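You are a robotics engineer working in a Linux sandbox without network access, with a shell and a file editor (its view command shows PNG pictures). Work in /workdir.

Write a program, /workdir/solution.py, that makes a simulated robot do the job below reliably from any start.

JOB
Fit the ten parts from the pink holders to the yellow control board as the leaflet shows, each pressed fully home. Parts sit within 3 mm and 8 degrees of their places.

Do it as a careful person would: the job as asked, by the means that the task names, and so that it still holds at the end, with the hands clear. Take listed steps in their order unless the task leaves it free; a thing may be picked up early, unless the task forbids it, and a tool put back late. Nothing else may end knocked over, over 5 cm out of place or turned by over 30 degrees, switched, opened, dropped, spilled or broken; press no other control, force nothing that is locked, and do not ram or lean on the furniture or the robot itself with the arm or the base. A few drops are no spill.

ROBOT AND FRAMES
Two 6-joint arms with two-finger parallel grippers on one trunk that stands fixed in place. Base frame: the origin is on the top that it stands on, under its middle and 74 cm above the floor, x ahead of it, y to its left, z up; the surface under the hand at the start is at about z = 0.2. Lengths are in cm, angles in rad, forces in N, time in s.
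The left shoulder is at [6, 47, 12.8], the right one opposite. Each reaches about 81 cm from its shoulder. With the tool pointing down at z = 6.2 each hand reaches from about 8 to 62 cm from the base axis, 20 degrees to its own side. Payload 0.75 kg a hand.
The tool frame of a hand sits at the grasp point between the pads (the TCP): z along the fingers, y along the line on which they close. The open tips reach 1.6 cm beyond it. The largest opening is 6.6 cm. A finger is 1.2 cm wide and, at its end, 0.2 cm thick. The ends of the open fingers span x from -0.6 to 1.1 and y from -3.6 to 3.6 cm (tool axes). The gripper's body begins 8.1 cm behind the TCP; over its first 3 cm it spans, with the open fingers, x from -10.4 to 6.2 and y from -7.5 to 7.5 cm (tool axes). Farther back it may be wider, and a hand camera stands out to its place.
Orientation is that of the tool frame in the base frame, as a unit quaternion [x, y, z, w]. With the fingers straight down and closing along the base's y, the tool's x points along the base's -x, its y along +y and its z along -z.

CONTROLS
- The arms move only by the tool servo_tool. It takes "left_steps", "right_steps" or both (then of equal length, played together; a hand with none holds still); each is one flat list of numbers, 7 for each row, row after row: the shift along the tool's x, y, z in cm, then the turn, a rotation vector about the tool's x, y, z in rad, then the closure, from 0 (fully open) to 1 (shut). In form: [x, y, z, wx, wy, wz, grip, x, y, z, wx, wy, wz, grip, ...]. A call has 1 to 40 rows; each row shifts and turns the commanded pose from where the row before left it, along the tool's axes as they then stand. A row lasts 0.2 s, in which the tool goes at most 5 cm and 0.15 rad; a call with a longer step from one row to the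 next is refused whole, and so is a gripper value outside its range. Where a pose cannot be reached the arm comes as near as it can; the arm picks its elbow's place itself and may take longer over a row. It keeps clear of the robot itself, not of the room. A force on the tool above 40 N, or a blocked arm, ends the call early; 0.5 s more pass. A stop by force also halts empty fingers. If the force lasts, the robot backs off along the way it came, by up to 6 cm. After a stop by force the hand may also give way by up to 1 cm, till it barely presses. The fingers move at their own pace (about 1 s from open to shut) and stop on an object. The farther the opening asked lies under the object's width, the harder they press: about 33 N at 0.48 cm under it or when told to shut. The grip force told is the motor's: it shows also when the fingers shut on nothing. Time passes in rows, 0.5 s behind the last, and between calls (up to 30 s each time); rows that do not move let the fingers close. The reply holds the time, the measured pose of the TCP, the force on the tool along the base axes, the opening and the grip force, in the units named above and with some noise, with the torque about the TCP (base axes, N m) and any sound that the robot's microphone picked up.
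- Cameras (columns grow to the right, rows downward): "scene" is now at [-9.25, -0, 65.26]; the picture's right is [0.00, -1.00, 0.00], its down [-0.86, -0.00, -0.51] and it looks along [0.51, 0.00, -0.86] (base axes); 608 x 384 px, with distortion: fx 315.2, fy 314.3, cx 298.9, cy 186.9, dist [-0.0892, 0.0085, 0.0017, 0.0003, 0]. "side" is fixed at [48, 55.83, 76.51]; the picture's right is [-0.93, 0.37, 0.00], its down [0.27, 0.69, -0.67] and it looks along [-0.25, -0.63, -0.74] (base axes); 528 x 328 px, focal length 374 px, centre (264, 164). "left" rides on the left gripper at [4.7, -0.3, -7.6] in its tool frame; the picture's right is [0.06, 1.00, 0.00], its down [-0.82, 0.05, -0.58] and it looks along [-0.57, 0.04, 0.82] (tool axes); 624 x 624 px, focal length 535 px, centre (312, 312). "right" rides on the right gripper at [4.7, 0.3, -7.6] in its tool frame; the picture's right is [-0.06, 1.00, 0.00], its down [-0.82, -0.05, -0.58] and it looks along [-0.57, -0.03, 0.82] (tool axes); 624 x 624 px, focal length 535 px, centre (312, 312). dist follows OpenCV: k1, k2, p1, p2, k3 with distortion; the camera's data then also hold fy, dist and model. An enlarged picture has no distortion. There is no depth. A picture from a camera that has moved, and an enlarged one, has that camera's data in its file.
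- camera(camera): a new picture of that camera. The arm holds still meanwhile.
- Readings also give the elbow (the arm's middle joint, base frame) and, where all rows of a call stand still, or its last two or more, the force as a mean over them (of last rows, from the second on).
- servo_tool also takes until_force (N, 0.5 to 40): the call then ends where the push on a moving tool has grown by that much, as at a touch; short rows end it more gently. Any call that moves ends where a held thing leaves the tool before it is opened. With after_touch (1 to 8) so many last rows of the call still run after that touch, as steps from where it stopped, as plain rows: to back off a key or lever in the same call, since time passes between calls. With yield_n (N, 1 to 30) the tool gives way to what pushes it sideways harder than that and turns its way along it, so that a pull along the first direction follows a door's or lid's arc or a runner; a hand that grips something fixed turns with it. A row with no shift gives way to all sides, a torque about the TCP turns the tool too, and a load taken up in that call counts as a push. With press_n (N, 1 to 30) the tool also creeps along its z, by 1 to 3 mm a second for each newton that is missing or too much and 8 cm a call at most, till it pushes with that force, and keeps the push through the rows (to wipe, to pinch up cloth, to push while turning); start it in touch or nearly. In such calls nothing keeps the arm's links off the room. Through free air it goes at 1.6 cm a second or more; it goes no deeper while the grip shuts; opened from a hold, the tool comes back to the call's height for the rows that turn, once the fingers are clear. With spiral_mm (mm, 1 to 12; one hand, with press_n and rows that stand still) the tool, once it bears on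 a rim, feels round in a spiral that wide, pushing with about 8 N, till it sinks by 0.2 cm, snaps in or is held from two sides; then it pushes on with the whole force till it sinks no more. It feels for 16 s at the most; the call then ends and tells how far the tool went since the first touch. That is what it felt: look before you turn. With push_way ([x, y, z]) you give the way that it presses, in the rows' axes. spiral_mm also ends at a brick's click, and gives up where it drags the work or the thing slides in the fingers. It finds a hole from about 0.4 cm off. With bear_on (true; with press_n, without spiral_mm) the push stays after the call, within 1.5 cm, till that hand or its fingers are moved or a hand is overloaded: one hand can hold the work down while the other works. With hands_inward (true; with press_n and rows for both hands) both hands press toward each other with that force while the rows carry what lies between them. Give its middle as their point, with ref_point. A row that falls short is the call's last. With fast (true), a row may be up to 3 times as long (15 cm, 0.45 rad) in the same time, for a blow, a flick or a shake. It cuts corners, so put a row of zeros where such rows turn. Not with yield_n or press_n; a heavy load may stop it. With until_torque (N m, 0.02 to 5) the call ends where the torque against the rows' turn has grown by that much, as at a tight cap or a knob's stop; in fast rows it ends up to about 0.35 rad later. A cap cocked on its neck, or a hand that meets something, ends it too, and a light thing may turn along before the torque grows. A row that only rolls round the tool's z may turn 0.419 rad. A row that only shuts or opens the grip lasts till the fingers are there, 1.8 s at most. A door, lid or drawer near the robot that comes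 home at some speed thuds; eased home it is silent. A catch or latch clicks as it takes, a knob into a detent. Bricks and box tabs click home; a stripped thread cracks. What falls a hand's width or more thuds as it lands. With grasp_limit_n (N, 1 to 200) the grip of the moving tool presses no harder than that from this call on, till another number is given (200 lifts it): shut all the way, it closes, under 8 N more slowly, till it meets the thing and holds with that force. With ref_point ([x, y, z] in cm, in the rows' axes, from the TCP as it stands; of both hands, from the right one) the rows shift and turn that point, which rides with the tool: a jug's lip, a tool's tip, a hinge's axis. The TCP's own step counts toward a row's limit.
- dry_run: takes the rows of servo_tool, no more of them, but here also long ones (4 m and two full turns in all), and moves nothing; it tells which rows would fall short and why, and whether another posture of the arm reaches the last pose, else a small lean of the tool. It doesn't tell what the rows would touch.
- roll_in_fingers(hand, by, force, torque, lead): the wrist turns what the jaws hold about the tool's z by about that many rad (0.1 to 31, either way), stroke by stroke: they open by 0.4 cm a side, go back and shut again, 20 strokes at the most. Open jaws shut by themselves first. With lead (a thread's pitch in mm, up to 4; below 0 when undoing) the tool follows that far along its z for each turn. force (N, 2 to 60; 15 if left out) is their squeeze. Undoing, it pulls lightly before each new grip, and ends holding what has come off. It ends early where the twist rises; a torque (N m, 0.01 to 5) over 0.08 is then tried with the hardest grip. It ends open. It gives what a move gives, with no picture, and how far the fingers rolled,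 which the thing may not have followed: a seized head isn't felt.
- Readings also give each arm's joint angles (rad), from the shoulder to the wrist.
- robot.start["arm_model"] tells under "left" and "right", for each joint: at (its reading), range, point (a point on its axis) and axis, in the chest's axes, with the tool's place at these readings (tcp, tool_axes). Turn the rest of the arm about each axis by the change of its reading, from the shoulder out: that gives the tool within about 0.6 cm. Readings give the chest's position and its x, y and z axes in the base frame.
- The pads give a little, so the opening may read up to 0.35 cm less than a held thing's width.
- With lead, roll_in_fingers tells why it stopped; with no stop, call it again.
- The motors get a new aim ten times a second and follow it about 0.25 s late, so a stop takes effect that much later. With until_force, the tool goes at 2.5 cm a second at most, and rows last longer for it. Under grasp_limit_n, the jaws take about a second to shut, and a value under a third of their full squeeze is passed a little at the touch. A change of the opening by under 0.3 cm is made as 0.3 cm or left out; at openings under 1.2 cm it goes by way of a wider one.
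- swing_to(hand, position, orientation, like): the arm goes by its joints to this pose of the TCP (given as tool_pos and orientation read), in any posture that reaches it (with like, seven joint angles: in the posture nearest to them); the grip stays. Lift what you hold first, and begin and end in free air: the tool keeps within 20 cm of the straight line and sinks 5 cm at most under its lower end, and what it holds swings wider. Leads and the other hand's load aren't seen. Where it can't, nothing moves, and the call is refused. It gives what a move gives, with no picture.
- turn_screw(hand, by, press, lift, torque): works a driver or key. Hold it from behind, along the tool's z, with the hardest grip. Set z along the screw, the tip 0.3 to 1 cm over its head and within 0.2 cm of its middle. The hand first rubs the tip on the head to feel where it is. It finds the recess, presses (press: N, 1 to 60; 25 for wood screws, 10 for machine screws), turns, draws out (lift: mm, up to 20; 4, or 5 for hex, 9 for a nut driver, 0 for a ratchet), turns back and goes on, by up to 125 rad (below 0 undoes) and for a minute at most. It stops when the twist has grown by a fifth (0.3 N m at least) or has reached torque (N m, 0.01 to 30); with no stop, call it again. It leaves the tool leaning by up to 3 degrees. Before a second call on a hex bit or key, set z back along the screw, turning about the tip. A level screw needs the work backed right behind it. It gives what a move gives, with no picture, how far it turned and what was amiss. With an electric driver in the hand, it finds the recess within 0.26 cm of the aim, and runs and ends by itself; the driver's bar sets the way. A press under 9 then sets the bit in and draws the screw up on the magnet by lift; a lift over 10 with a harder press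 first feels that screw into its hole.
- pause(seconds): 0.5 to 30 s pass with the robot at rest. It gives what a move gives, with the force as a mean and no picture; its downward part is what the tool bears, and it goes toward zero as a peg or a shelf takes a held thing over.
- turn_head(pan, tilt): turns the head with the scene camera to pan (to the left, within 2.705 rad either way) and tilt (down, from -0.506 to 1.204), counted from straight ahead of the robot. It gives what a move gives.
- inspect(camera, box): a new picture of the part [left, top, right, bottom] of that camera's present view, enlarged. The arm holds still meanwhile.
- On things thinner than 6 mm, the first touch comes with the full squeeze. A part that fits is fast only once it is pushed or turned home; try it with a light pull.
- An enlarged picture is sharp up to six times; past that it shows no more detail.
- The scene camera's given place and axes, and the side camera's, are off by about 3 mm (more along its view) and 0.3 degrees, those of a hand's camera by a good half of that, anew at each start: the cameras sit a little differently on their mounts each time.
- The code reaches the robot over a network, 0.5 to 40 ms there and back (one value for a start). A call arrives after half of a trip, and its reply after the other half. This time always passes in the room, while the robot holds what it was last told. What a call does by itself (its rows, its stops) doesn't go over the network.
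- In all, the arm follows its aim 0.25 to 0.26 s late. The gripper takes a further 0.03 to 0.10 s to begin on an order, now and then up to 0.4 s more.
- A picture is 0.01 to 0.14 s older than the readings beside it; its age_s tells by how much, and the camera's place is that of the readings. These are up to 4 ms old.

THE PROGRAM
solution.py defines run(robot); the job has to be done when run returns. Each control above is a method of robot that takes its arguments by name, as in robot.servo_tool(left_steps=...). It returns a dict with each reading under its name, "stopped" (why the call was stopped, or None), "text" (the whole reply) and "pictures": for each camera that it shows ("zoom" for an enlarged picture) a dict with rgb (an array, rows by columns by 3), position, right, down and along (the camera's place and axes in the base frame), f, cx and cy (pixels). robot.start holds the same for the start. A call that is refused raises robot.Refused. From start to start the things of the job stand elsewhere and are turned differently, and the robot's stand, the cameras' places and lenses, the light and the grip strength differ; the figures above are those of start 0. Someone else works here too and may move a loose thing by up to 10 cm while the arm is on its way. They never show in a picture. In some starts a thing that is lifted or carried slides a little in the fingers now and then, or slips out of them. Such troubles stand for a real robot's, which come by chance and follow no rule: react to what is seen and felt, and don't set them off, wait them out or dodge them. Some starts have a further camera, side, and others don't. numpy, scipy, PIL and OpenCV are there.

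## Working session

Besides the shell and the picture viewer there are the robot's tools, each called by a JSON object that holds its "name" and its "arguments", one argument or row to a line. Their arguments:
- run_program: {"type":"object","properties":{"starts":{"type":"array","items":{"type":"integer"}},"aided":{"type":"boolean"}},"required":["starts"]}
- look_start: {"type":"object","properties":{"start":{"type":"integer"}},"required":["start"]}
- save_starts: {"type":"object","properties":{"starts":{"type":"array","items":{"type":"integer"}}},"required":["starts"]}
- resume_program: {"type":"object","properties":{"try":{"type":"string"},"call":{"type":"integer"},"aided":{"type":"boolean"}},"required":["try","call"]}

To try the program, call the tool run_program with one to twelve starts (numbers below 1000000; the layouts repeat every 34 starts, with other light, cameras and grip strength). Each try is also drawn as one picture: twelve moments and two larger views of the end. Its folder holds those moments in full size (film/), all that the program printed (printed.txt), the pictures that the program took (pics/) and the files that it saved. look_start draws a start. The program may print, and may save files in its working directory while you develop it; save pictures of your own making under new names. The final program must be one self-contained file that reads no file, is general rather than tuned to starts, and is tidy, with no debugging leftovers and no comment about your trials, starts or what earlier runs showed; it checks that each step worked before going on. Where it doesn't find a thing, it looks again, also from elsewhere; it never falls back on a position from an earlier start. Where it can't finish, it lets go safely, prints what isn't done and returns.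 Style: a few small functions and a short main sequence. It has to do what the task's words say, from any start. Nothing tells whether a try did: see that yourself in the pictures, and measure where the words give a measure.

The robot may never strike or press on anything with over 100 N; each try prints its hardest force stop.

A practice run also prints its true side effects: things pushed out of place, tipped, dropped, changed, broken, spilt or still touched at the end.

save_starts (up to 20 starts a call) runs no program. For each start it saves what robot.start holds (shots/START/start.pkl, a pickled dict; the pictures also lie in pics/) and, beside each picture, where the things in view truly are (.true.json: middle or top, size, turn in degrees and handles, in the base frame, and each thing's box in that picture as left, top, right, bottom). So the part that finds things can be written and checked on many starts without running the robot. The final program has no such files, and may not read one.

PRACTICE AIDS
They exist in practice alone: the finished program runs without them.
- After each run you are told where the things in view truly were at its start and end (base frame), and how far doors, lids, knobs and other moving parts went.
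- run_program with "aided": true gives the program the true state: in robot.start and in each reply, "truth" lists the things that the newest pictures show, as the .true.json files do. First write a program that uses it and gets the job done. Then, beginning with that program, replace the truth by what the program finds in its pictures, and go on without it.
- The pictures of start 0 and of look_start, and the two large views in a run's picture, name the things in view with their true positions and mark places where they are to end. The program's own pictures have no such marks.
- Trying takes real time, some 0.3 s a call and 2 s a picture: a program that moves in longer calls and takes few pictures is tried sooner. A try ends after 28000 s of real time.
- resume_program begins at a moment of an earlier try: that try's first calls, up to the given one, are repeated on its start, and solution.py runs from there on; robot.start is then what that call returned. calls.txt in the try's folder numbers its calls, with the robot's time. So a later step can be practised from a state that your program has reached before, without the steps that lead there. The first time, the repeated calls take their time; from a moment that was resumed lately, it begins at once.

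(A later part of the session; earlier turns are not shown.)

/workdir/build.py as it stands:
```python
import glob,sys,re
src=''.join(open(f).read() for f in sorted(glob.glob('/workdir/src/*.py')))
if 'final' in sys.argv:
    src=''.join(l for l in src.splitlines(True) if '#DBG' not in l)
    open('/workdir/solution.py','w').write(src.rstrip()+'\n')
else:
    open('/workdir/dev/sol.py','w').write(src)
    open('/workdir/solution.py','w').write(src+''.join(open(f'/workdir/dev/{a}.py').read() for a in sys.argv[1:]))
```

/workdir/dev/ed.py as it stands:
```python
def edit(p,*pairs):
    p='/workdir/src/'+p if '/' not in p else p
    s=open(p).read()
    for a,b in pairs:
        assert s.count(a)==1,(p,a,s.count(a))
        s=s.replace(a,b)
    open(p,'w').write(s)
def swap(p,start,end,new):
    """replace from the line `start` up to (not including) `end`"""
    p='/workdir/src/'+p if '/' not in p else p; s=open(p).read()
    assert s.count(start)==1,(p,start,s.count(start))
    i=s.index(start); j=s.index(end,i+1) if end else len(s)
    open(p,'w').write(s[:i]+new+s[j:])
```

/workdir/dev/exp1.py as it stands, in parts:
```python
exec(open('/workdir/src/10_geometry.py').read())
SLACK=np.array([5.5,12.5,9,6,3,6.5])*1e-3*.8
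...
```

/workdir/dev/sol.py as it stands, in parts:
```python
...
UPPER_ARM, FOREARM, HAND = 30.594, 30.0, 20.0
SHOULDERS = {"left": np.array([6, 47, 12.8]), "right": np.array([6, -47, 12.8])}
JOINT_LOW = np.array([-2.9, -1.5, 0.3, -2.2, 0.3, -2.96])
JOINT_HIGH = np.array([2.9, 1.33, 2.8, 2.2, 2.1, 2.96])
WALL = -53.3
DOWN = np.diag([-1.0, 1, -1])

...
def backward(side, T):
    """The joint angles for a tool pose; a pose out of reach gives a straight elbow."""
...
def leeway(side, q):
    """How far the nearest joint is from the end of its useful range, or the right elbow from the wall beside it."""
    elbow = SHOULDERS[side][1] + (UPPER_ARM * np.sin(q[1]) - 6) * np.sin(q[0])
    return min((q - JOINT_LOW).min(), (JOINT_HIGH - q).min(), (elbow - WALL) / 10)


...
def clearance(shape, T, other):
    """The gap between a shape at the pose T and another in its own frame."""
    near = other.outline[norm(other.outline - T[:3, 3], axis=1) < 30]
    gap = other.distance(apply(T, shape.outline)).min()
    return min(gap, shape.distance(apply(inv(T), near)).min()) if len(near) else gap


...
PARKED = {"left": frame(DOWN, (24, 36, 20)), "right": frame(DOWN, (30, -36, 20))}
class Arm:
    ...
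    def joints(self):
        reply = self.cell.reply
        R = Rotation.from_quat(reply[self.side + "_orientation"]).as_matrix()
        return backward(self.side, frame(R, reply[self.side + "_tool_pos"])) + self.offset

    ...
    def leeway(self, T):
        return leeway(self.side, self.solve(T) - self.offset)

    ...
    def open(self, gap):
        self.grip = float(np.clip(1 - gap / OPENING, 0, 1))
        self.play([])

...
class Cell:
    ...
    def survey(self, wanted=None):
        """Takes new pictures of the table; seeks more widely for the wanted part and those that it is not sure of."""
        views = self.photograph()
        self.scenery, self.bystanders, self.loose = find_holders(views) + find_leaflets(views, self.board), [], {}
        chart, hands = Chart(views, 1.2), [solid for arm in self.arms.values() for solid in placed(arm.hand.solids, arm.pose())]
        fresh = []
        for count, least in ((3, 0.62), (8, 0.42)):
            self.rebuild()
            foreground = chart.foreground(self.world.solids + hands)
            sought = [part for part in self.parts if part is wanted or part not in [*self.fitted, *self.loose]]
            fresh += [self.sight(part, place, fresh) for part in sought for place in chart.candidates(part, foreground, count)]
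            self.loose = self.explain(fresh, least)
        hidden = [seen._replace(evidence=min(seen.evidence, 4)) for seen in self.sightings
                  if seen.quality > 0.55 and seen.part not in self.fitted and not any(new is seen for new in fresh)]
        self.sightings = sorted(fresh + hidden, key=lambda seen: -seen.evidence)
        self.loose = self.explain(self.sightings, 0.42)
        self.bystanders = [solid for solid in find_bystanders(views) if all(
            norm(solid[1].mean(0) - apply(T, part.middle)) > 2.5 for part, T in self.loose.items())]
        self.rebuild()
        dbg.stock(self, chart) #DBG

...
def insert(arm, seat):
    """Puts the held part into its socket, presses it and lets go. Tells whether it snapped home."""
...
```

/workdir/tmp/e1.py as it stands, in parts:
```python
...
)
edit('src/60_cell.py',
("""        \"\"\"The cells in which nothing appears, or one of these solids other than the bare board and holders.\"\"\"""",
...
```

{"name": "run_program", "arguments": {
  "starts": [83,82,92,89],
  "aided": true
}}

```text
start 83: the program ran to its end; ended at 1607 s after 1054 calls; force stops 0; side effects: none; picture: runs/038_start83/film.png
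truly, at the start (base frame, cm): blue plug-in relay middle [40.2, 27.1, 1.5], turned -97.0 degrees; blue plug-in relay middle [38.7, 5.0, 1.5], turned 9.0 degrees; green controller card middle [33.8, -23.5, 3.2], turned -90.0 degrees; green blade fuse middle [16.7, -4.2, 0.5], turned 7.0 degrees; red blade fuse middle [41.3, -20.7, 0.6], turned 2.0 degrees; orange blade fuse middle [37.6, -5.0, 0.6], turned -64.0 degrees; green terminal plug middle [39.7, 10.5, 0.9], turned 162.0 degrees; grey terminal plug middle [18.7, 21.2, 0.9], turned 25.0 degrees; red display module middle [15.9, -20.7, 1.0], turned -147.0 degrees; black knob middle [39.2, -13.7, 1.0], turned 5.0 degrees; pink parts holder middle [28.5, -23.5, 1.4], turned -90.0 degrees; control board leaflet middle [54.8, 3.7, 13.4], turned -88.0 degrees; pink parts holder middle [30.7, 17.6, 1.1], turned -91.0 degrees; brass thumb nut middle [23.4, 32.2, 0.9], turned 90.0 degrees; ferrite bar middle [30.5, 41.0, 0.7], turned -94.0 degrees; copper secondary coil middle [21.6, 41.0, 1.2], turned -86.0 degrees
truly, at the end (base frame, cm): blue plug-in relay middle [31.1, 5.8, 4.7], turned -89.0 degrees; blue plug-in relay middle [31.2, 0.2, 4.7], turned -90.0 degrees; green controller card middle [31.4, -7.8, 5.1], turned -90.0 degrees; green blade fuse middle [26.7, 5.8, 4.6], turned -90.0 degrees; red blade fuse middle [26.7, 0.2, 4.6], turned -90.0 degrees; orange blade fuse middle [26.7, -5.4, 4.6], turned -90.0 degrees; green terminal plug middle [22.6, 5.6, 4.2], turned -90.0 degrees; grey terminal plug middle [22.6, 0.2, 4.2], turned -89.0 degrees; red display module middle [22.5, -6.0, 4.0], turned -90.0 degrees; black knob middle [26.4, -10.8, 4.7], turned 58.0 degrees; brass thumb nut middle [23.4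, 32.2, 0.9], turned 90.0 degrees; copper secondary coil middle [21.6, 41.0, 1.2], turned -86.0 degrees; ferrite bar middle [30.5, 41.0, 0.7], turned -94.0 degrees; pink parts holder middle [28.2, -23.7, 1.4], turned -90.0 degrees; transformer foot plate middle [22.9, 55.0, 4.2], turned -90.0 degrees; pink parts holder middle [30.7, 17.6, 1.1], turned -91.0 degrees
made room for red fuse
made room for relay K2
Setback: the display is not where it seemed to be
Setback: the display is not where it seemed to be
Setback: the display is not where it seemed to be
All ten parts are fitted.

start 82: the program ran to its end; ended at 1515 s after 975 calls; force stops 0; side effects: none; picture: runs/038_start82/film.png
truly, at the start (base frame, cm): blue plug-in relay middle [40.0, 6.2, 1.5], turned 113.0 degrees; blue plug-in relay middle [38.8, -11.0, 1.5], turned -77.0 degrees; green controller card middle [37.2, -21.7, 3.2], turned -77.0 degrees; green blade fuse middle [42.1, 19.9, 0.6], turned -173.0 degrees; red blade fuse middle [16.8, -22.9, 0.5], turned -88.0 degrees; orange blade fuse middle [9.3, 14.2, 0.4], turned -110.0 degrees; green terminal plug middle [15.2, 3.3, 0.7], turned -167.0 degrees; grey terminal plug middle [36.7, 7.6, 1.4], turned 114.0 degrees; red display module middle [20.2, -32.9, 1.1], turned 38.0 degrees; black knob middle [15.0, -10.4, 1.0], turned -87.0 degrees; pink parts holder middle [28.5, 19.5, 1.1], turned -90.0 degrees; pink parts holder middle [32.0, -23.0, 1.4], turned -77.0 degrees; control board leaflet middle [56.6, -8.5, 13.4], turned -86.0 degrees; brass thumb nut middle [23.4, 32.2, 0.9], turned 90.0 degrees; ferrite bar middle [30.5, 41.0, 0.7], turned -94.0 degrees; copper secondary coil middle [21.6, 41.0,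 1.2], turned -86.0 degrees
truly, at the end (base frame, cm): blue plug-in relay middle [31.1, 5.8, 4.7], turned -90.0 degrees; blue plug-in relay middle [31.2, 0.2, 4.7], turned -90.0 degrees; green controller card middle [31.4, -7.8, 5.1], turned -90.0 degrees; green blade fuse middle [26.7, 5.8, 4.6], turned 90.0 degrees; red blade fuse middle [26.7, 0.2, 4.6], turned -90.0 degrees; orange blade fuse middle [26.8, -5.4, 4.6], turned 90.0 degrees; green terminal plug middle [22.6, 5.6, 4.2], turned -90.0 degrees; grey terminal plug middle [22.5, 0.2, 4.2], turned -90.0 degrees; red display module middle [22.5, -6.0, 4.0], turned -90.0 degrees; black knob middle [26.4, -10.8, 4.7], turned 71.0 degrees; brass thumb nut middle [23.4, 32.2, 0.9], turned 90.0 degrees; copper secondary coil middle [21.6, 41.0, 1.2], turned -86.0 degrees; ferrite bar middle [30.5, 41.0, 0.7], turned -94.0 degrees; pink parts holder middle [31.7, -23.1, 1.4], turned -77.0 degrees; pink parts holder middle [28.5, 19.5, 1.1], turned -90.0 degrees; transformer foot plate middle [23.0, 55.0, 4.2], turned -90.0 degrees
made room for relay K1
Setback: lost sight of the display
All ten parts are fitted.

start 92: the program ran to its end; ended at 1507 s after 1044 calls; force stops 0; side effects: none; picture: runs/038_start92/film.png
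truly, at the start (base frame, cm): blue plug-in relay middle [40.2, 13.5, 1.5], turned -178.0 degrees; blue plug-in relay middle [43.0, -11.7, 1.5], turned -150.0 degrees; green controller card middle [23.1, -23.9, 3.2], turned -86.0 degrees; green blade fuse middle [39.7, 2.4, 0.6], turned 146.0 degrees; red blade fuse middle [37.6, -10.3, 0.6], turned -75.0 degrees; orange blade fuse middle [41.4, 24.6, 0.6], turned -121.0 degrees; green terminal plug middle [26.1, 11.1, 1.3], turned 105.0 degrees; grey terminal plug middle [25.0, 26.9, 0.9], turned -73.0 degrees; red display module middle [40.4, -4.2, 1.1], turned 5.0 degrees; black knob middle [42.5, -19.3, 1.0], turned -48.0 degrees; pink parts holder middle [28.5, 19.5, 1.1], turned -90.0 degrees; pink parts holder middle [17.7, -24.4, 1.4], turned -86.0 degrees; control board leaflet middle [57.2, -4.5, 13.4], turned -91.0 degrees; brass thumb nut middle [23.4, 32.2, 0.9], turned 90.0 degrees; ferrite bar middle [30.5, 41.0, 0.7], turned -94.0 degrees; copper secondary coil middle [21.6, 41.0, 1.2], turned -86.0 degrees
truly, at the end (base frame, cm): blue plug-in relay middle [31.2, 0.2, 4.7], turned -90.0 degrees; blue plug-in relay middle [31.1, 5.8, 4.7], turned -90.0 degrees; green controller card middle [31.4, -7.8, 5.1], turned -90.0 degrees; green blade fuse middle [26.8, 5.8, 4.6], turned 90.0 degrees; red blade fuse middle [26.7, 0.2, 4.6], turned -90.0 degrees; orange blade fuse middle [26.8, -5.4, 4.6], turned 90.0 degrees; green terminal plug middle [22.5, 5.6, 4.2], turned -90.0 degrees; grey terminal plug middle [22.5, 0.2, 4.2], turned -90.0 degrees; red display module middle [22.5, -6.0, 4.1], turned -90.0 degrees; black knob middle [26.3, -10.8, 4.7], turned -107.0 degrees; brass thumb nut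 middle [23.4, 32.2, 0.9], turned 90.0 degrees; copper secondary coil middle [21.6, 41.0, 1.2], turned -86.0 degrees; ferrite bar middle [30.5, 41.0, 0.7], turned -94.0 degrees; pink parts holder middle [17.5, -24.5, 1.4], turned -86.0 degrees; pink parts holder middle [28.5, 19.5, 1.1], turned -90.0 degrees; transformer foot plate middle [23.0, 55.0, 4.2], turned -90.0 degrees
made room for green fuse
made room for red fuse
Setback: lost sight of the relay K1
Setback: the right arm was held up
While clearing the hands: the right arm was held up
All ten parts are fitted.

start 89: the program ran to its end; ended at 1553 s after 1052 calls; force stops 0; side effects: none; picture: runs/038_start89/film.png
truly, at the start (base frame, cm): blue plug-in relay middle [16.1, 18.1, 1.4], turned 180.0 degrees; blue plug-in relay middle [32.6, 11.2, 1.6], turned 77.0 degrees; green controller card middle [24.6, -29.3, 3.2], turned -127.0 degrees; green blade fuse middle [49.6, 16.7, 0.6], turned 164.0 degrees; red blade fuse middle [17.9, 3.3, 0.6], turned -24.0 degrees; orange blade fuse middle [44.9, 11.0, 0.6], turned 82.0 degrees; green terminal plug middle [17.7, -8.0, 0.9], turned -81.0 degrees; grey terminal plug middle [27.0, 11.0, 1.2], turned 100.0 degrees; red display module middle [38.7, 0.6, 1.3], turned 121.0 degrees; black knob middle [19.7, -15.7, 1.1], turned 98.0 degrees; control board leaflet middle [52.9, -13.9, 13.4], turned -87.0 degrees; pink parts holder middle [20.3, -26.0, 1.4], turned -127.0 degrees; pink parts holder middle [28.5, 19.5, 1.1], turned -90.0 degrees; brass thumb nut middle [23.4, 32.2, 0.9], turned 90.0 degrees; ferrite bar middle [30.5, 41.0, 0.7], turned -94.0 degrees; copper secondary coil middle [21.6, 41.0, 1.2], turned -86.0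 degrees
truly, at the end (base frame, cm): blue plug-in relay middle [31.1, 5.8, 4.7], turned -90.0 degrees; blue plug-in relay middle [31.1, 0.2, 4.7], turned -90.0 degrees; green controller card middle [31.4, -7.8, 5.1], turned -90.0 degrees; green blade fuse middle [26.7, 5.8, 4.6], turned -90.0 degrees; red blade fuse middle [26.8, 0.2, 4.6], turned -90.0 degrees; orange blade fuse middle [26.8, -5.4, 4.6], turned 90.0 degrees; green terminal plug middle [22.6, 5.6, 4.2], turned -90.0 degrees; grey terminal plug middle [22.5, 0.2, 4.2], turned -90.0 degrees; red display module middle [22.5, -6.0, 4.0], turned -90.0 degrees; black knob middle [26.3, -10.8, 4.7], turned -74.0 degrees; brass thumb nut middle [23.4, 32.2, 0.9], turned 90.0 degrees; copper secondary coil middle [21.6, 41.0, 1.2], turned -86.0 degrees; ferrite bar middle [30.5, 41.0, 0.7], turned -94.0 degrees; pink parts holder middle [20.2, -26.2, 1.4], turned -127.0 degrees; pink parts holder middle [28.5, 19.5, 1.1], turned -90.0 degrees; transformer foot plate middle [23.0, 55.0, 4.2], turned -90.0 degrees
Setback: missed the red fuse
Setback: missed the grey plug
All ten parts are fitted.
```

```bash
cd /workdir && rm dev/FORCE_ROOM; grep -n "sighting display\|examine display\|verdict\|SETBACK\|CK part[89]" runs/038_start83/dbg.txt | awk '/sighting display|examine display|SETBACK|CK part/' | cut -c1-175 | tail -42
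```

```text
42:[53 8s 91r39] #37 sighting display 0.97 0.00 [30.17  2.83  1.2 ] true [15.9, -20.7, 1.0] err [15.9  25.34  0.25] yaw -39 tilt 0/42
85:[121 117s 164r57] #61 sighting display 10.25 0.44 [29.67 39.67  1.2 ] true [15.9, -20.7, 1.0] err [14.36 60.19  0.24] yaw -125 tilt 172/42
86:[122 117s 166r58] #62 sighting display -2.17 0.10 [ 5.   -6.17  1.2 ] true [15.9, -20.7, 1.0] err [-12.6   16.4    0.25] yaw -14 tilt 180/42
162:[228 272s 326r96] #95 sighting display -2.93 0.48 [37.17 26.33  1.2 ] true [15.9, -20.7, 1.0] err [23.48 46.54  1.5 ] yaw 5 tilt 91/42
163:[229 272s 329r98] #96 sighting display 2.34 0.00 [30.67 -7.17  1.2 ] true [15.9, -20.7, 1.0] err [16.4 12.5  0.3] yaw 57 tilt 40/42
188:[259 331s 375r112] #105 sighting display -2.42 0.39 [39.5  25.67  1.2 ] true [15.9, -20.7, 1.0] err [25.37 46.97  0.26] yaw 165 tilt 178/42
190:[261 331s 379r114] #107 sighting display 6.30 0.34 [29.83 41.5   1.2 ] true [15.9, -20.7, 1.0] err [14.5  62.37  0.26] yaw 55 tilt 172/42
191:[262 331s 381r116] #108 sighting display 7.90 0.41 [29.67 37.17  1.2 ] true [15.9, -20.7, 1.0] err [15.04 60.11  0.27] yaw -125 tilt 175/42
192:[263 331s 384r117] #109 sighting display -1.50 0.11 [ 5.   -6.17  1.2 ] true [15.9, -20.7, 1.0] err [-12.59  16.46   0.25] yaw -17 tilt 179/42
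248:[339 450s 490r135] #131 sighting display -1.36 0.32 [11.67 -0.17  1.2 ] true [15.9, -20.7, 1.0] err [-5.09 20.45  1.52] yaw -11 tilt 86/42
255:[346 450s 504r143] #138 sighting display 10.09 0.44 [29.67 40.17  1.2 ] true [15.9, -20.7, 1.0] err [14.35 60.2   0.25] yaw -125 tilt 172/42
256:[347 450s 506r144] #139 sighting display 19.56 0.88 [ 17.67 -20.83   1.2 ] true [15.9, -20.7, 1.0] err [ 0.15 -0.08  0.13] yaw 0 tilt 39/42
257:[348 450s 509r145] #140 sighting display -5.50 0.37 [19.33 19.5   1.2 ] true [15.9, -20.7, 1.0] err [ 1.91 40.18  1.49] yaw -140 tilt 92/42
258:[349 450s 512r147] #141 sighting display 1.90 0.47 [29.83  3.    1.2 ] true [15.9, -20.7, 1.0] err [15.36 25.62  1.51] yaw -125 tilt 93/42
326:[442 589s 650r180] #172 sighting display 9.66 0.44 [29.67 39.67  1.2 ] true [15.9, -20.7, 1.0] err [14.35 60.19  0.25] yaw 55 tilt 172/42
382:[518 720s 771r203] #195 sighting display 9.92 0.43 [29.83 40.    1.2 ] true [15.9, -20.7, 1.0] err [14.34 60.21  0.24] yaw -125 tilt 172/42
391:[527 720s 793r212] #204 sighting display 2.03 0.30 [ 60.17 -50.     1.2 ] true [15.9, -20.7, 1.0] err [ 46.84 -31.07   0.32] yaw -68 tilt 90/42
420:[565 808s 880r246] #217 sighting display 1.54 0.00 [29.67 -2.67  1.2 ] true [15.9, -20.7, 1.0] err [15.85 19.77  0.25] yaw 141 tilt 0/42
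421:[566 808s 883r248] #218 sighting display 1.76 0.00 [26.5  -1.17  1.2 ] true [15.9, -20.7, 1.0] err [11.9  21.17  0.25] yaw -27 tilt 0/42
525:[696 1018s 1083r303] #265 sighting display 9.77 0.43 [29.67 39.67  1.2 ] true [15.9, -20.7, 1.0] err [14.36 60.19  0.25] yaw 55 tilt 172/42
533:[704 1018s 1095r310] #273 sighting display 8.65 0.42 [29.67 37.17  1.2 ] true [15.9, -20.7, 1.0] err [15.03 60.11  0.28] yaw -125 tilt 176/42
659:[871 1304s 1369r374] #326 sighting display 10.09 0.43 [29.83 40.    1.2 ] true [15.9, -20.7, 1.0] err [14.33 60.18  0.25] yaw 55 tilt 172/42
661:[873 1304s 1374r377] #328 sighting display 1.33 0.53 [26.33 -1.83  1.2 ] true [15.9, -20.7, 1.0] err [11.2  20.25  2.59] yaw -118 tilt 11/42
662:[874 1304s 1377r379] #329 sighting display 1.18 0.00 [30.33 -9.5   1.2 ] true [15.9, -20.7, 1.0] err [16.52 10.87  0.25] yaw 129 tilt 0/42
664:[874 1304s 1377r380] CK part8_874 call 866
666:[877 1322s 1398r393] #330 examine display 0.51 [9.77 9.45 8.61 8.6  8.52] true [15.9, -20.7, 1.0] err [14.32 60.25  0.95] yaw -129 tilt 151/42
671:[879 1333s 1404r395] SETBACK the display is not where it seemed to be
676:[886 1339s 1412r397] #334 sighting display 8.69 0.41 [29.67 37.17  1.2 ] true [15.9, -20.7, 1.0] err [15.08 60.16  0.25] yaw -125 tilt 176/42
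678:[886 1339s 1412r398] CK part8_886 call 881
680:[889 1352s 1431r410] #335 examine display 0.48 [10.27  9.48  9.29  7.38  7.12] true [15.9, -20.7, 1.0] err [14.47 60.26  1.63] yaw -126 tilt 134/42
685:[891 1366s 1438r411] SETBACK the display is not where it seemed to be
690:[898 1372s 1446r414] #339 sighting display 9.90 0.44 [29.67 41.    1.2 ] true [15.9, -20.7, 1.0] err [14.33 60.21  0.25] yaw -125 tilt 172/42
692:[900 1372s 1451r417] #341 sighting display 1.60 0.58 [26.33 -1.83  1.2 ] true [15.9, -20.7, 1.0] err [11.2  20.16  2.61] yaw -120 tilt 9/42
693:[901 1372s 1454r418] #342 sighting display -1.62 0.06 [ 5.   -6.17  1.2 ] true [15.9, -20.7, 1.0] err [-12.66  16.45   0.25] yaw -16 tilt 180/42
695:[901 1372s 1454r418] CK part8_901 call 893
697:[904 1386s 1469r426] #343 examine display 0.54 [4.93 3.48 3.17 3.02 2.96] true [15.9, -20.7, 1.0] err [ 6.86 61.9   0.48] yaw -32 tilt 170/42
702:[906 1400s 1477r428] SETBACK the display is not where it seemed to be
708:[917 1409s 1489r431] #348 sighting display 9.53 0.44 [29.67 41.33  1.2 ] true [15.9, -20.7, 1.0] err [14.36 60.28  0.24] yaw -124 tilt 171/42
709:[918 1409s 1491r432] #349 sighting display 9.04 0.43 [29.67 37.17  1.2 ] true [15.9, -20.7, 1.0] err [15.03 60.12  0.28] yaw 55 tilt 176/42
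711:[918 1409s 1491r432] CK part8_918 call 911
713:[921 1420s 1500r436] #350 examine display 0.85 [28.01 24.69  6.23  5.11  1.33] true [15.9, -20.7, 1.0] err [ 0.14 -0.16 -0.18] yaw -1 tilt 41/42
767:[990 1492s 1571r446] CK part9_990 call 979
```

```bash
cd /workdir && grep -n "SETBACK\|OFF\|MADE" runs/038_start92/dbg.txt | cut -c1-170; n=$(grep -n "OFF" runs/038_start92/dbg.txt | head -1 | cut -d: -f1); sed -n "$((n-16)),$((n+12))p" runs/038_start92/dbg.txt | cut -c1-200
```

```text
97:[138 159s 189r60] MADE ROOM for green fuse
204:[287 382s 416r127] MADE ROOM for red fuse
353:[488 695s 730r209] SETBACK lost sight of the relay K1
365:[502 728s 763r222] OFF [ -3.25   9.06  -7.31   2.47   1.7  -81.5 ]
366:[502 728s 763r222] SETBACK the right arm was held up
367:[507 738s 769r222] OFF [   6.06   -7.34   99.91   -5.94 -100.27   22.51]
368:[507 738s 769r222] SETBACK while clearing the right arm was held up
[484 678s 708r197] hue relay K1 -136.71
[484 678s 721r209] plans [('left', 6.4), ('right', 3.0)]
[484 678s 721r209] pick right 2.97 2.60 4.00 [0.   0.92 0.39] [ 0.   -1.19  0.48]
[488 695s 730r209] #173 track relay K1 0.05 [-13.56 -10.29  -9.56] true [15.4, 17.1, 1.3] err [-4.16 -9.18 -0.22] yaw 37 tilt 90/90
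[488 695s 730r209] SETBACK lost sight of the relay K1
[494 701s 734r210] holder [28.47 19.25  0.2 ] 179.79 (11.166666984558105, 16.000001907348633)
[494 701s 734r210] holder [ 17.57 -24.33   0.2 ] 4.11 (15.715544700622559, 11.472749710083008)
[494 701s 735r210] leaflet 26.00 47.91 -4.67 1.15
[494 701s 735r210] leaflet 7.40 44.33 55.00 -0.00
[495 701s 737r211] #174 sighting relay K1 20.20 0.79 [15.17 17.33  1.2 ] true [15.4, 17.1, 1.3] err [ 0.06 -0.22  0.18] yaw -19 tilt 90/90
[496 701s 739r212] #175 sighting relay K2 19.79 0.78 [15.17 17.33  1.2 ] true [15.4, 17.1, 1.3] err [ 0.06 -0.21  0.17] yaw 45 tilt 90/90
[497 701s 741r214] #176 sighting relay K1 -10.86 0.37 [29.17 39.33  1.2 ] true [15.4, 17.1, 1.3] err [14.21 20.79  0.7 ] yaw 135 tilt 2/90
[497 701s 742r214] stock {'display': (12.0, -0.3, 1.2), 'controller card': (23.0, -24.0, 3.2), 'green plug': (26.4, 11.1, 0.9), 'relay K1': (15.5, 16.9, 1.5), 'grey plug': (25.1, 26.6, 0.9), 'relay K2
[497 701s 742r214] CK part3_497 call 490
[497 701s 748r221] plans [('left', 6.1), ('right', 3.5)]
[500 720s 759r222] #177 examine relay K1 0.85 [16.45 13.46 11.91 11.26  3.15] true [15.4, 17.1, 1.3] err [ 0.28 -0.07 -0.11] yaw 18 tilt 89/90
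[502 728s 763r222] OFF [ -3.25   9.06  -7.31   2.47   1.7  -81.5 ]
[502 728s 763r222] SETBACK the right arm was held up
[507 738s 769r222] OFF [   6.06   -7.34   99.91   -5.94 -100.27   22.51]
[507 738s 769r222] SETBACK while clearing the right arm was held up
[511 738s 770r222] holder [28.46 19.25  0.2 ] -0.21 (15.999999046325684, 11.166665077209473)
[511 738s 770r222] holder [ 17.57 -24.33   0.2 ] 4.09 (15.721846580505371, 11.47077465057373)
[511 738s 771r222] leaflet 26.00 47.91 -4.67 1.15
[511 738s 771r223] leaflet 7.40 44.33 55.00 -0.00
[512 738s 773r224] #178 sighting knob 3.27 0.46 [29.5 39.5  1.2] true [42.5, -19.3, 1.0] err [-12.91  57.29   0.08] yaw 45 tilt 101/0
[512 738s 774r224] stock {'display': (12.0, -0.3, 1.2), 'controller card': (23.0, -24.0, 3.2), 'green plug': (26.4, 11.1, 0.9), 'relay K1': (15.5, 16.9, 1.5), 'grey plug': (25.1, 26.6, 0.9), 'relay K2
[512 738s 774r224] CK part3_512 call 507
[512 738s 786r232] plans [('left', 6.1), ('right', 3.5)]
[515 754s 795r233] #179 examine relay K1 0.85 [18.76 15.54 14.22 12.73  4.88] true [15.4, 17.1, 1.3] err [ 0.26 -0.07 -0.11] yaw -3 tilt 89/90
```

```bash
cd /workdir && grep -n "sighting" runs/038_start83/dbg.txt | grep -E "\[ *1[5-8]\.[0-9]+ +-2[0-2]\." | cut -c1-110; grep "stock" runs/038_start83/dbg.txt | grep -o "^\[[0-9]* [0-9]*s\|'display': ([^)]*)" | tr '\n' ' ' | cut -c1-900; echo; cat dev/l.sh; W=230 dev/l.sh 038_start92 500 510 "holder\|leaflet" | head -30; sed -n 492,506p runs/038_start92/calls.txt | tr '\n' ';'; ls runs/038_start92
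```

```text
27:[38 8s 57r23] #22 sighting grey plug 8.76 0.70 [ 16.83 -21.17   1.2 ] true [18.7, 21.2, 0.9] err [ -3.71 -4
39:[50 8s 82r34] #34 sighting display 20.93 0.88 [ 16.5 -21.5   1.2] true [15.9, -20.7, 1.0] err [ 0.14 -0.08 
256:[347 450s 506r144] #139 sighting display 19.56 0.88 [ 17.67 -20.83   1.2 ] true [15.9, -20.7, 1.0] err [ 0
321:[437 589s 639r175] #167 sighting relay K1 -4.36 0.48 [ 17.67 -21.     1.2 ] true [38.7, 5.0, 1.5] err [-22
385:[521 720s 777r205] #198 sighting relay K2 -4.33 0.50 [ 17.67 -21.     1.2 ] true [31.1, 5.8, 4.7] err [-15
415:[560 808s 867r239] #212 sighting relay K2 -5.28 0.53 [ 17.33 -21.17   1.2 ] true [31.1, 5.8, 4.7] err [-15
532:[703 1018s 1093r309] #272 sighting green plug -1.28 0.46 [ 17.67 -21.     1.2 ] true [11.7, -8.0, 0.7] err
595:[790 1169s 1233r342] #297 sighting grey plug 5.89 0.60 [ 17.67 -20.83   1.2 ] true [18.7, 21.2, 0.9] err [
[75 8s 'display': (16.0, -20.8, 1.1) [122 117s 'display': (16.0, -20.8, 1.1) [229 272s 'display': (16.0, -20.8, 1.1) [263 331s 'display': (16.0, -20.8, 1.1) [349 450s 'display': (16.1, -20.8, 1.1) [442 589s 'display': (16.1, -20.8, 1.1) [527 720s 'display': (16.1, -20.8, 1.1) [566 808s 'display': (16.1, -20.8, 1.1) [641 932s 'display': (16.1, -20.8, 1.1) [704 1018s 'display': (16.1, -20.8, 1.1) [796 1169s 'display': (16.1, -20.8, 1.1) [874 1304s 'display': (30.2, 39.5, 1.2) [886 1339s 'display': (30.2, 39.5, 1.2) [901 1372s 'display': (22.0, 39.4, 1.2) [918 1409s 'display': (16.0, -20.8, 1.1) [990 1492s 

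#!/bin/bash
# usage: l.sh RUN fromcall tocall [grep -v pattern]
d=$(ls -d /workdir/runs/$1* | head -1); awk -v a=$2 -v b=$3 '{c=substr($1,2)+0; if (substr($1,1,1)!="[" ) {if(p) print} else if (c>=a && c<=b) {p=1; print} else p=0}' $d/dbg.txt | grep -v -e adjust -e calibrate -e leaflet -e '] holder' -e sighting -e "${4:-zzzz}" | sed 's/  */ /g; s/\[ /[/g; s/np.float64//g; s/^\[\([0-9]*\) [^]]*\]/\1/' | cut -c1-${W:-170}
500 #177 examine relay K1 0.85 [16.45 13.46 11.91 11.26 3.15] true [15.4, 17.1, 1.3] err [0.28 -0.07 -0.11] yaw 18 tilt 89/90
502 OFF [-3.25 9.06 -7.31 2.47 1.7 -81.5 ]
502 SETBACK the right arm was held up
507 OFF [6.06 -7.34 99.91 -5.94 -100.27 22.51]
507 SETBACK while clearing the right arm was held up
492 700.8 s inspect;493 700.8 s inspect;494 700.8 s inspect;495 701.7 s inspect;496 702.6 s inspect;497 704.3 s inspect;498 712.9 s servo_tool;499 719.9 s servo_tool;500 719.9 s inspect;501 726.8 s servo_tool;502 728.3 s servo_tool;503 729.0 s servo_tool;504 730.1 s servo_tool;505 730.9 s servo_tool;506 736.5 s servo_tool;calls.txt
ck_hover0_185.pkl
ck_hover1_332.pkl
ck_hover2_426.pkl
ck_hover3_552.pkl
ck_hover4_636.pkl
ck_hover5_698.pkl
ck_hover6_789.pkl
ck_hover7_875.pkl
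ck_hover8_947.pkl
ck_hover9_1012.pkl
ck_part0_114.pkl
ck_part1_265.pkl
ck_part2_389.pkl
ck_part3_479.pkl
ck_part3_497.pkl
ck_part3_512.pkl
ck_part4_598.pkl
ck_part5_680.pkl
ck_part6_756.pkl
ck_part7_842.pkl
ck_part8_926.pkl
ck_part9_995.pkl
dbg.txt
film
film.png
joints.txt
ov
pics
plan0119.pkl
plan0153.pkl
plan0270.pkl
plan0301.pkl
plan0394.pkl
plan0484.pkl
plan0517.pkl
plan0603.pkl
plan0685.pkl
plan0761.pkl
plan0847.pkl
plan0931.pkl
plan1000.pkl
printed.txt
solution.py
tiles.pkl
```

```bash
cd /workdir && sed -n '/^def moved/,/^def /p' dev/dbg.py | head -12; awk '{c=$1; gsub(/[^0-9]/,"",c); if (c+0>=498 && c+0<=510) print}' runs/038_start92/joints.txt | sed 's/  */ /g' | cut -c1-260
```

```text
def moved(arm):
    r=arm.cell.reply; state['t']=r['time_s']; state['move']=state['calls']
    head=r['text'].split('time_s')[0].strip()
    extra=[l for l in r['text'].splitlines() if not l.startswith(('time_s','left','right','chest','head pan','stops so far','stopped in'))]
    if SAVE: open('joints.txt','a').write(' '.join(map(str,[state['calls'],int(arm.side=='left'),*arm.aim,*(arm.joints()-arm.offset),*r[arm.side+'_contact_force'],*r[arm.side+'_ft_torque']]))+'\n')
    if r['stopped'] or extra: say('REPLY',arm.side,r['stopped'],extra)
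def shot(view,picture,reply,arm):
498 0 0.43108813891356107 -0.1328057397874151 1.7862885235388557 0.008196517820449693 1.4600445982244632 0.43817037295368905 0.43219475564446064 -0.12263320153688562 1.7891569228295503 0.01117431490782431 1.4610537626540718 0.44104865770954593 2.8 2.3 2.4 -0.0
499 0 1.5009290099058838 1.0819604578095843 0.4574981212645728 -0.2933837996470834 1.1472594377098009 -2.480774601599799 1.4973906149902163 1.0952915557646332 0.4650434405264248 -0.2892481263138101 1.1599406388624263 -2.4780874462279545 -0.6 -16.2 -1.5 -0.04 0
501 0 1.6601397351079608 1.1165989399994347 0.5385184556419225 -0.4121689111930041 1.3134167750817412 1.2807124263571452 1.652888850219713 1.134841502665872 0.5326911675607338 -0.4066980593860639 1.3167940666948232 1.1948620231951281 0.1 3.5 2.1 -0.1 0.0 0.07
502 0 1.6601397351079608 1.1165989399994347 0.5385184556419225 -0.4121689111930041 1.3134167750817412 1.2807124263571452 1.6533945332546123 1.136356633889565 0.5342061366667813 -0.40719850125541274 1.3136177189421923 1.1942095667433439 -0.9 5.5 3.4 -0.09 -0.04
503 0 1.6533945332546123 1.1126023578438122 0.5252061366667813 -0.40719850125541274 1.3136177189421923 1.1942095667433439 1.6534088586968565 1.1357849788335035 0.5356442198049349 -0.4072909169863647 1.3128277967044428 1.1945779839471493 0.1 6.0 1.7 -0.1 -0.03 
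504 0 1.6845235297376853 1.0450552595914544 0.503609330371823 -0.40214484134974166 1.3907695819599393 1.1942095667433439 1.6673685206746047 1.1091011855531894 0.5363759783004401 -0.4009950289202323 1.348867146376577 1.1954270614563192 -1.3 13.9 -0.8 0.1 -0.04 
505 0 1.6845235297376853 1.066437758064993 0.43295360730938015 -0.3920252673141124 1.437121880646143 1.1523437350302572 1.6673685206746047 1.1089116225425149 0.53540208299866 -0.4008928224010672 1.349938334322499 1.194961617773982 -1.7 14.0 -0.8 0.09 -0.05 0.0
506 0 0.43108813891356107 -0.1328057397874151 1.7862885235388557 0.013196517820449694 1.4600445982244632 0.43817037295368905 0.43928650487356113 -0.12306213013132772 1.887280557592652 0.006621269470667311 1.3586700446275761 0.46395153675832923 5.4 3.5 2.0 -0.0
507 0 0.43108813891356107 -0.1328057397874151 1.7862885235388557 0.013196517820449694 1.4600445982244632 0.43817037295368905 0.4406459659091719 -0.1237188348425553 1.8891944382077437 0.004757087177477371 1.3582783497166615 0.46568260247766 4.7 3.2 1.5 -0.08 0.
```

```bash
cd /workdir && python3 - <<'E'
import numpy as np,glob
rows=[]
for f in glob.glob('runs/03[3468]*/joints.txt'):
    for l in open(f):
        v=np.array(l.split(),float)
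        if len(v)<20: continue
        aim,q=v[2:8],v[8:14]; sh=np.array([6,47 if v[1] else -47])
        reach=30.594*np.sin(aim[1])+30*np.sin(aim[1]+aim[2]); way=np.array([np.cos(aim[0]),np.sin(aim[0])]); m=np.array([-2,0])-sh
        d=np.linalg.norm(m-way*np.clip(m@way,0,reach))
        rows.append((d,np.abs(aim-q).max(),abs(aim[0]-q[0]),reach,f.split('/')[1],int(v[0])))
rows.sort()
print(len(rows))
for r in rows[:14]: print(*[round(x,3) if not isinstance(x,str) else x for x in r])
d=np.array([r[0] for r in rows]); print([(k,int((d<k).sum())) for k in (6,8,9,10,11,12,14)])
E
```

```text
23301
2.615 0.064 0.017 56.455 038_start92 504
2.615 0.102 0.017 56.708 038_start92 505
3.728 0.022 0.003 52.73 034_start64 335
3.728 0.023 0.004 52.845 034_start64 334
3.775 0.086 0.007 57.386 038_start92 501
3.775 0.087 0.007 57.386 038_start92 502
3.833 0.017 0.005 52.457 034_start62 954
3.833 0.03 0.006 52.612 034_start62 953
4.095 0.023 0.0 57.371 038_start92 503
5.469 0.024 0.002 52.555 034_start64 333
5.469 0.035 0.004 52.555 034_start64 296
5.563 0.027 0.001 52.272 034_start62 952
5.563 0.036 0.002 52.272 034_start62 913
5.911 0.016 0.005 51.699 034_start85 830
[(6, 15), (8, 33), (9, 86), (10, 166), (11, 285), (12, 422), (14, 931)]
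```

```bash
cd /workdir && python3 - <<'E'
import sys; sys.path.insert(0,'dev')
from ed import *
edit('10_geometry.py',('WALL = -53.3\n','WALL, MAST = -53.3, np.array([-2.0, 0])\n'),
('''    """How far the nearest joint is from the end of its useful range, or the right elbow from the wall beside it."""
    elbow = SHOULDERS[side][1] + (UPPER_ARM * np.sin(q[1]) - 6) * np.sin(q[0])
    return min((q - JOINT_LOW).min(), (JOINT_HIGH - q).min(), (elbow - WALL) / 10)
''','''    """The least margin: of a joint to the end of its useful range, the elbow to the wall, the forearm to the head's mast."""
    elbow = SHOULDERS[side][1] + (UPPER_ARM * np.sin(q[1]) - 6) * np.sin(q[0])
    heading, mast = np.array([np.cos(q[0]), np.sin(q[0])]), MAST - SHOULDERS[side][:2]
    forearm = heading * min(abs(mast @ heading), UPPER_ARM * np.sin(q[1]) + FOREARM * np.sin(q[1] + q[2]))
    return min((q - JOINT_LOW).min(), (JOINT_HIGH - q).min(), (elbow - WALL) / 10, (norm(mast - forearm) - 5) / 20)
'''))
edit('60_cell.py',('seen._replace(evidence=min(seen.evidence, 4)) for','seen._replace(evidence=min(seen.evidence, 4), place=np.inf) for'))
E
python3 build.py && python3 - <<'E'
import sys; sys.path.insert(0,'/workdir/dev')
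from sol import *
for az in (0.4,1.3,1.5,1.6,1.66,-1.5): print(az, round(leeway('right',np.array([az,1.12,.54,-.4,1.3,1.28])),3), round(leeway('left',np.array([-az,1.12,.54,-.4,1.3,1.28])),3))
print([round(leeway(s,backward(s,PARKED[s])),2) for s in PARKED])
E
grep -n "\.place" src/*.py | cut -c1-140; rm -rf runs/037*/pics runs/038*/pics
```

```text
0.4 0.21 0.21
1.3 0.21 0.21
1.5 0.21 0.21
1.6 0.081 0.081
1.66 -0.061 -0.061
-1.5 -1.518 0.21
[np.float64(0.6), np.float64(0.24)]
src/60_cell.py:198:            if seen.part is part and norm(seen.place - place) < 0.3:
```

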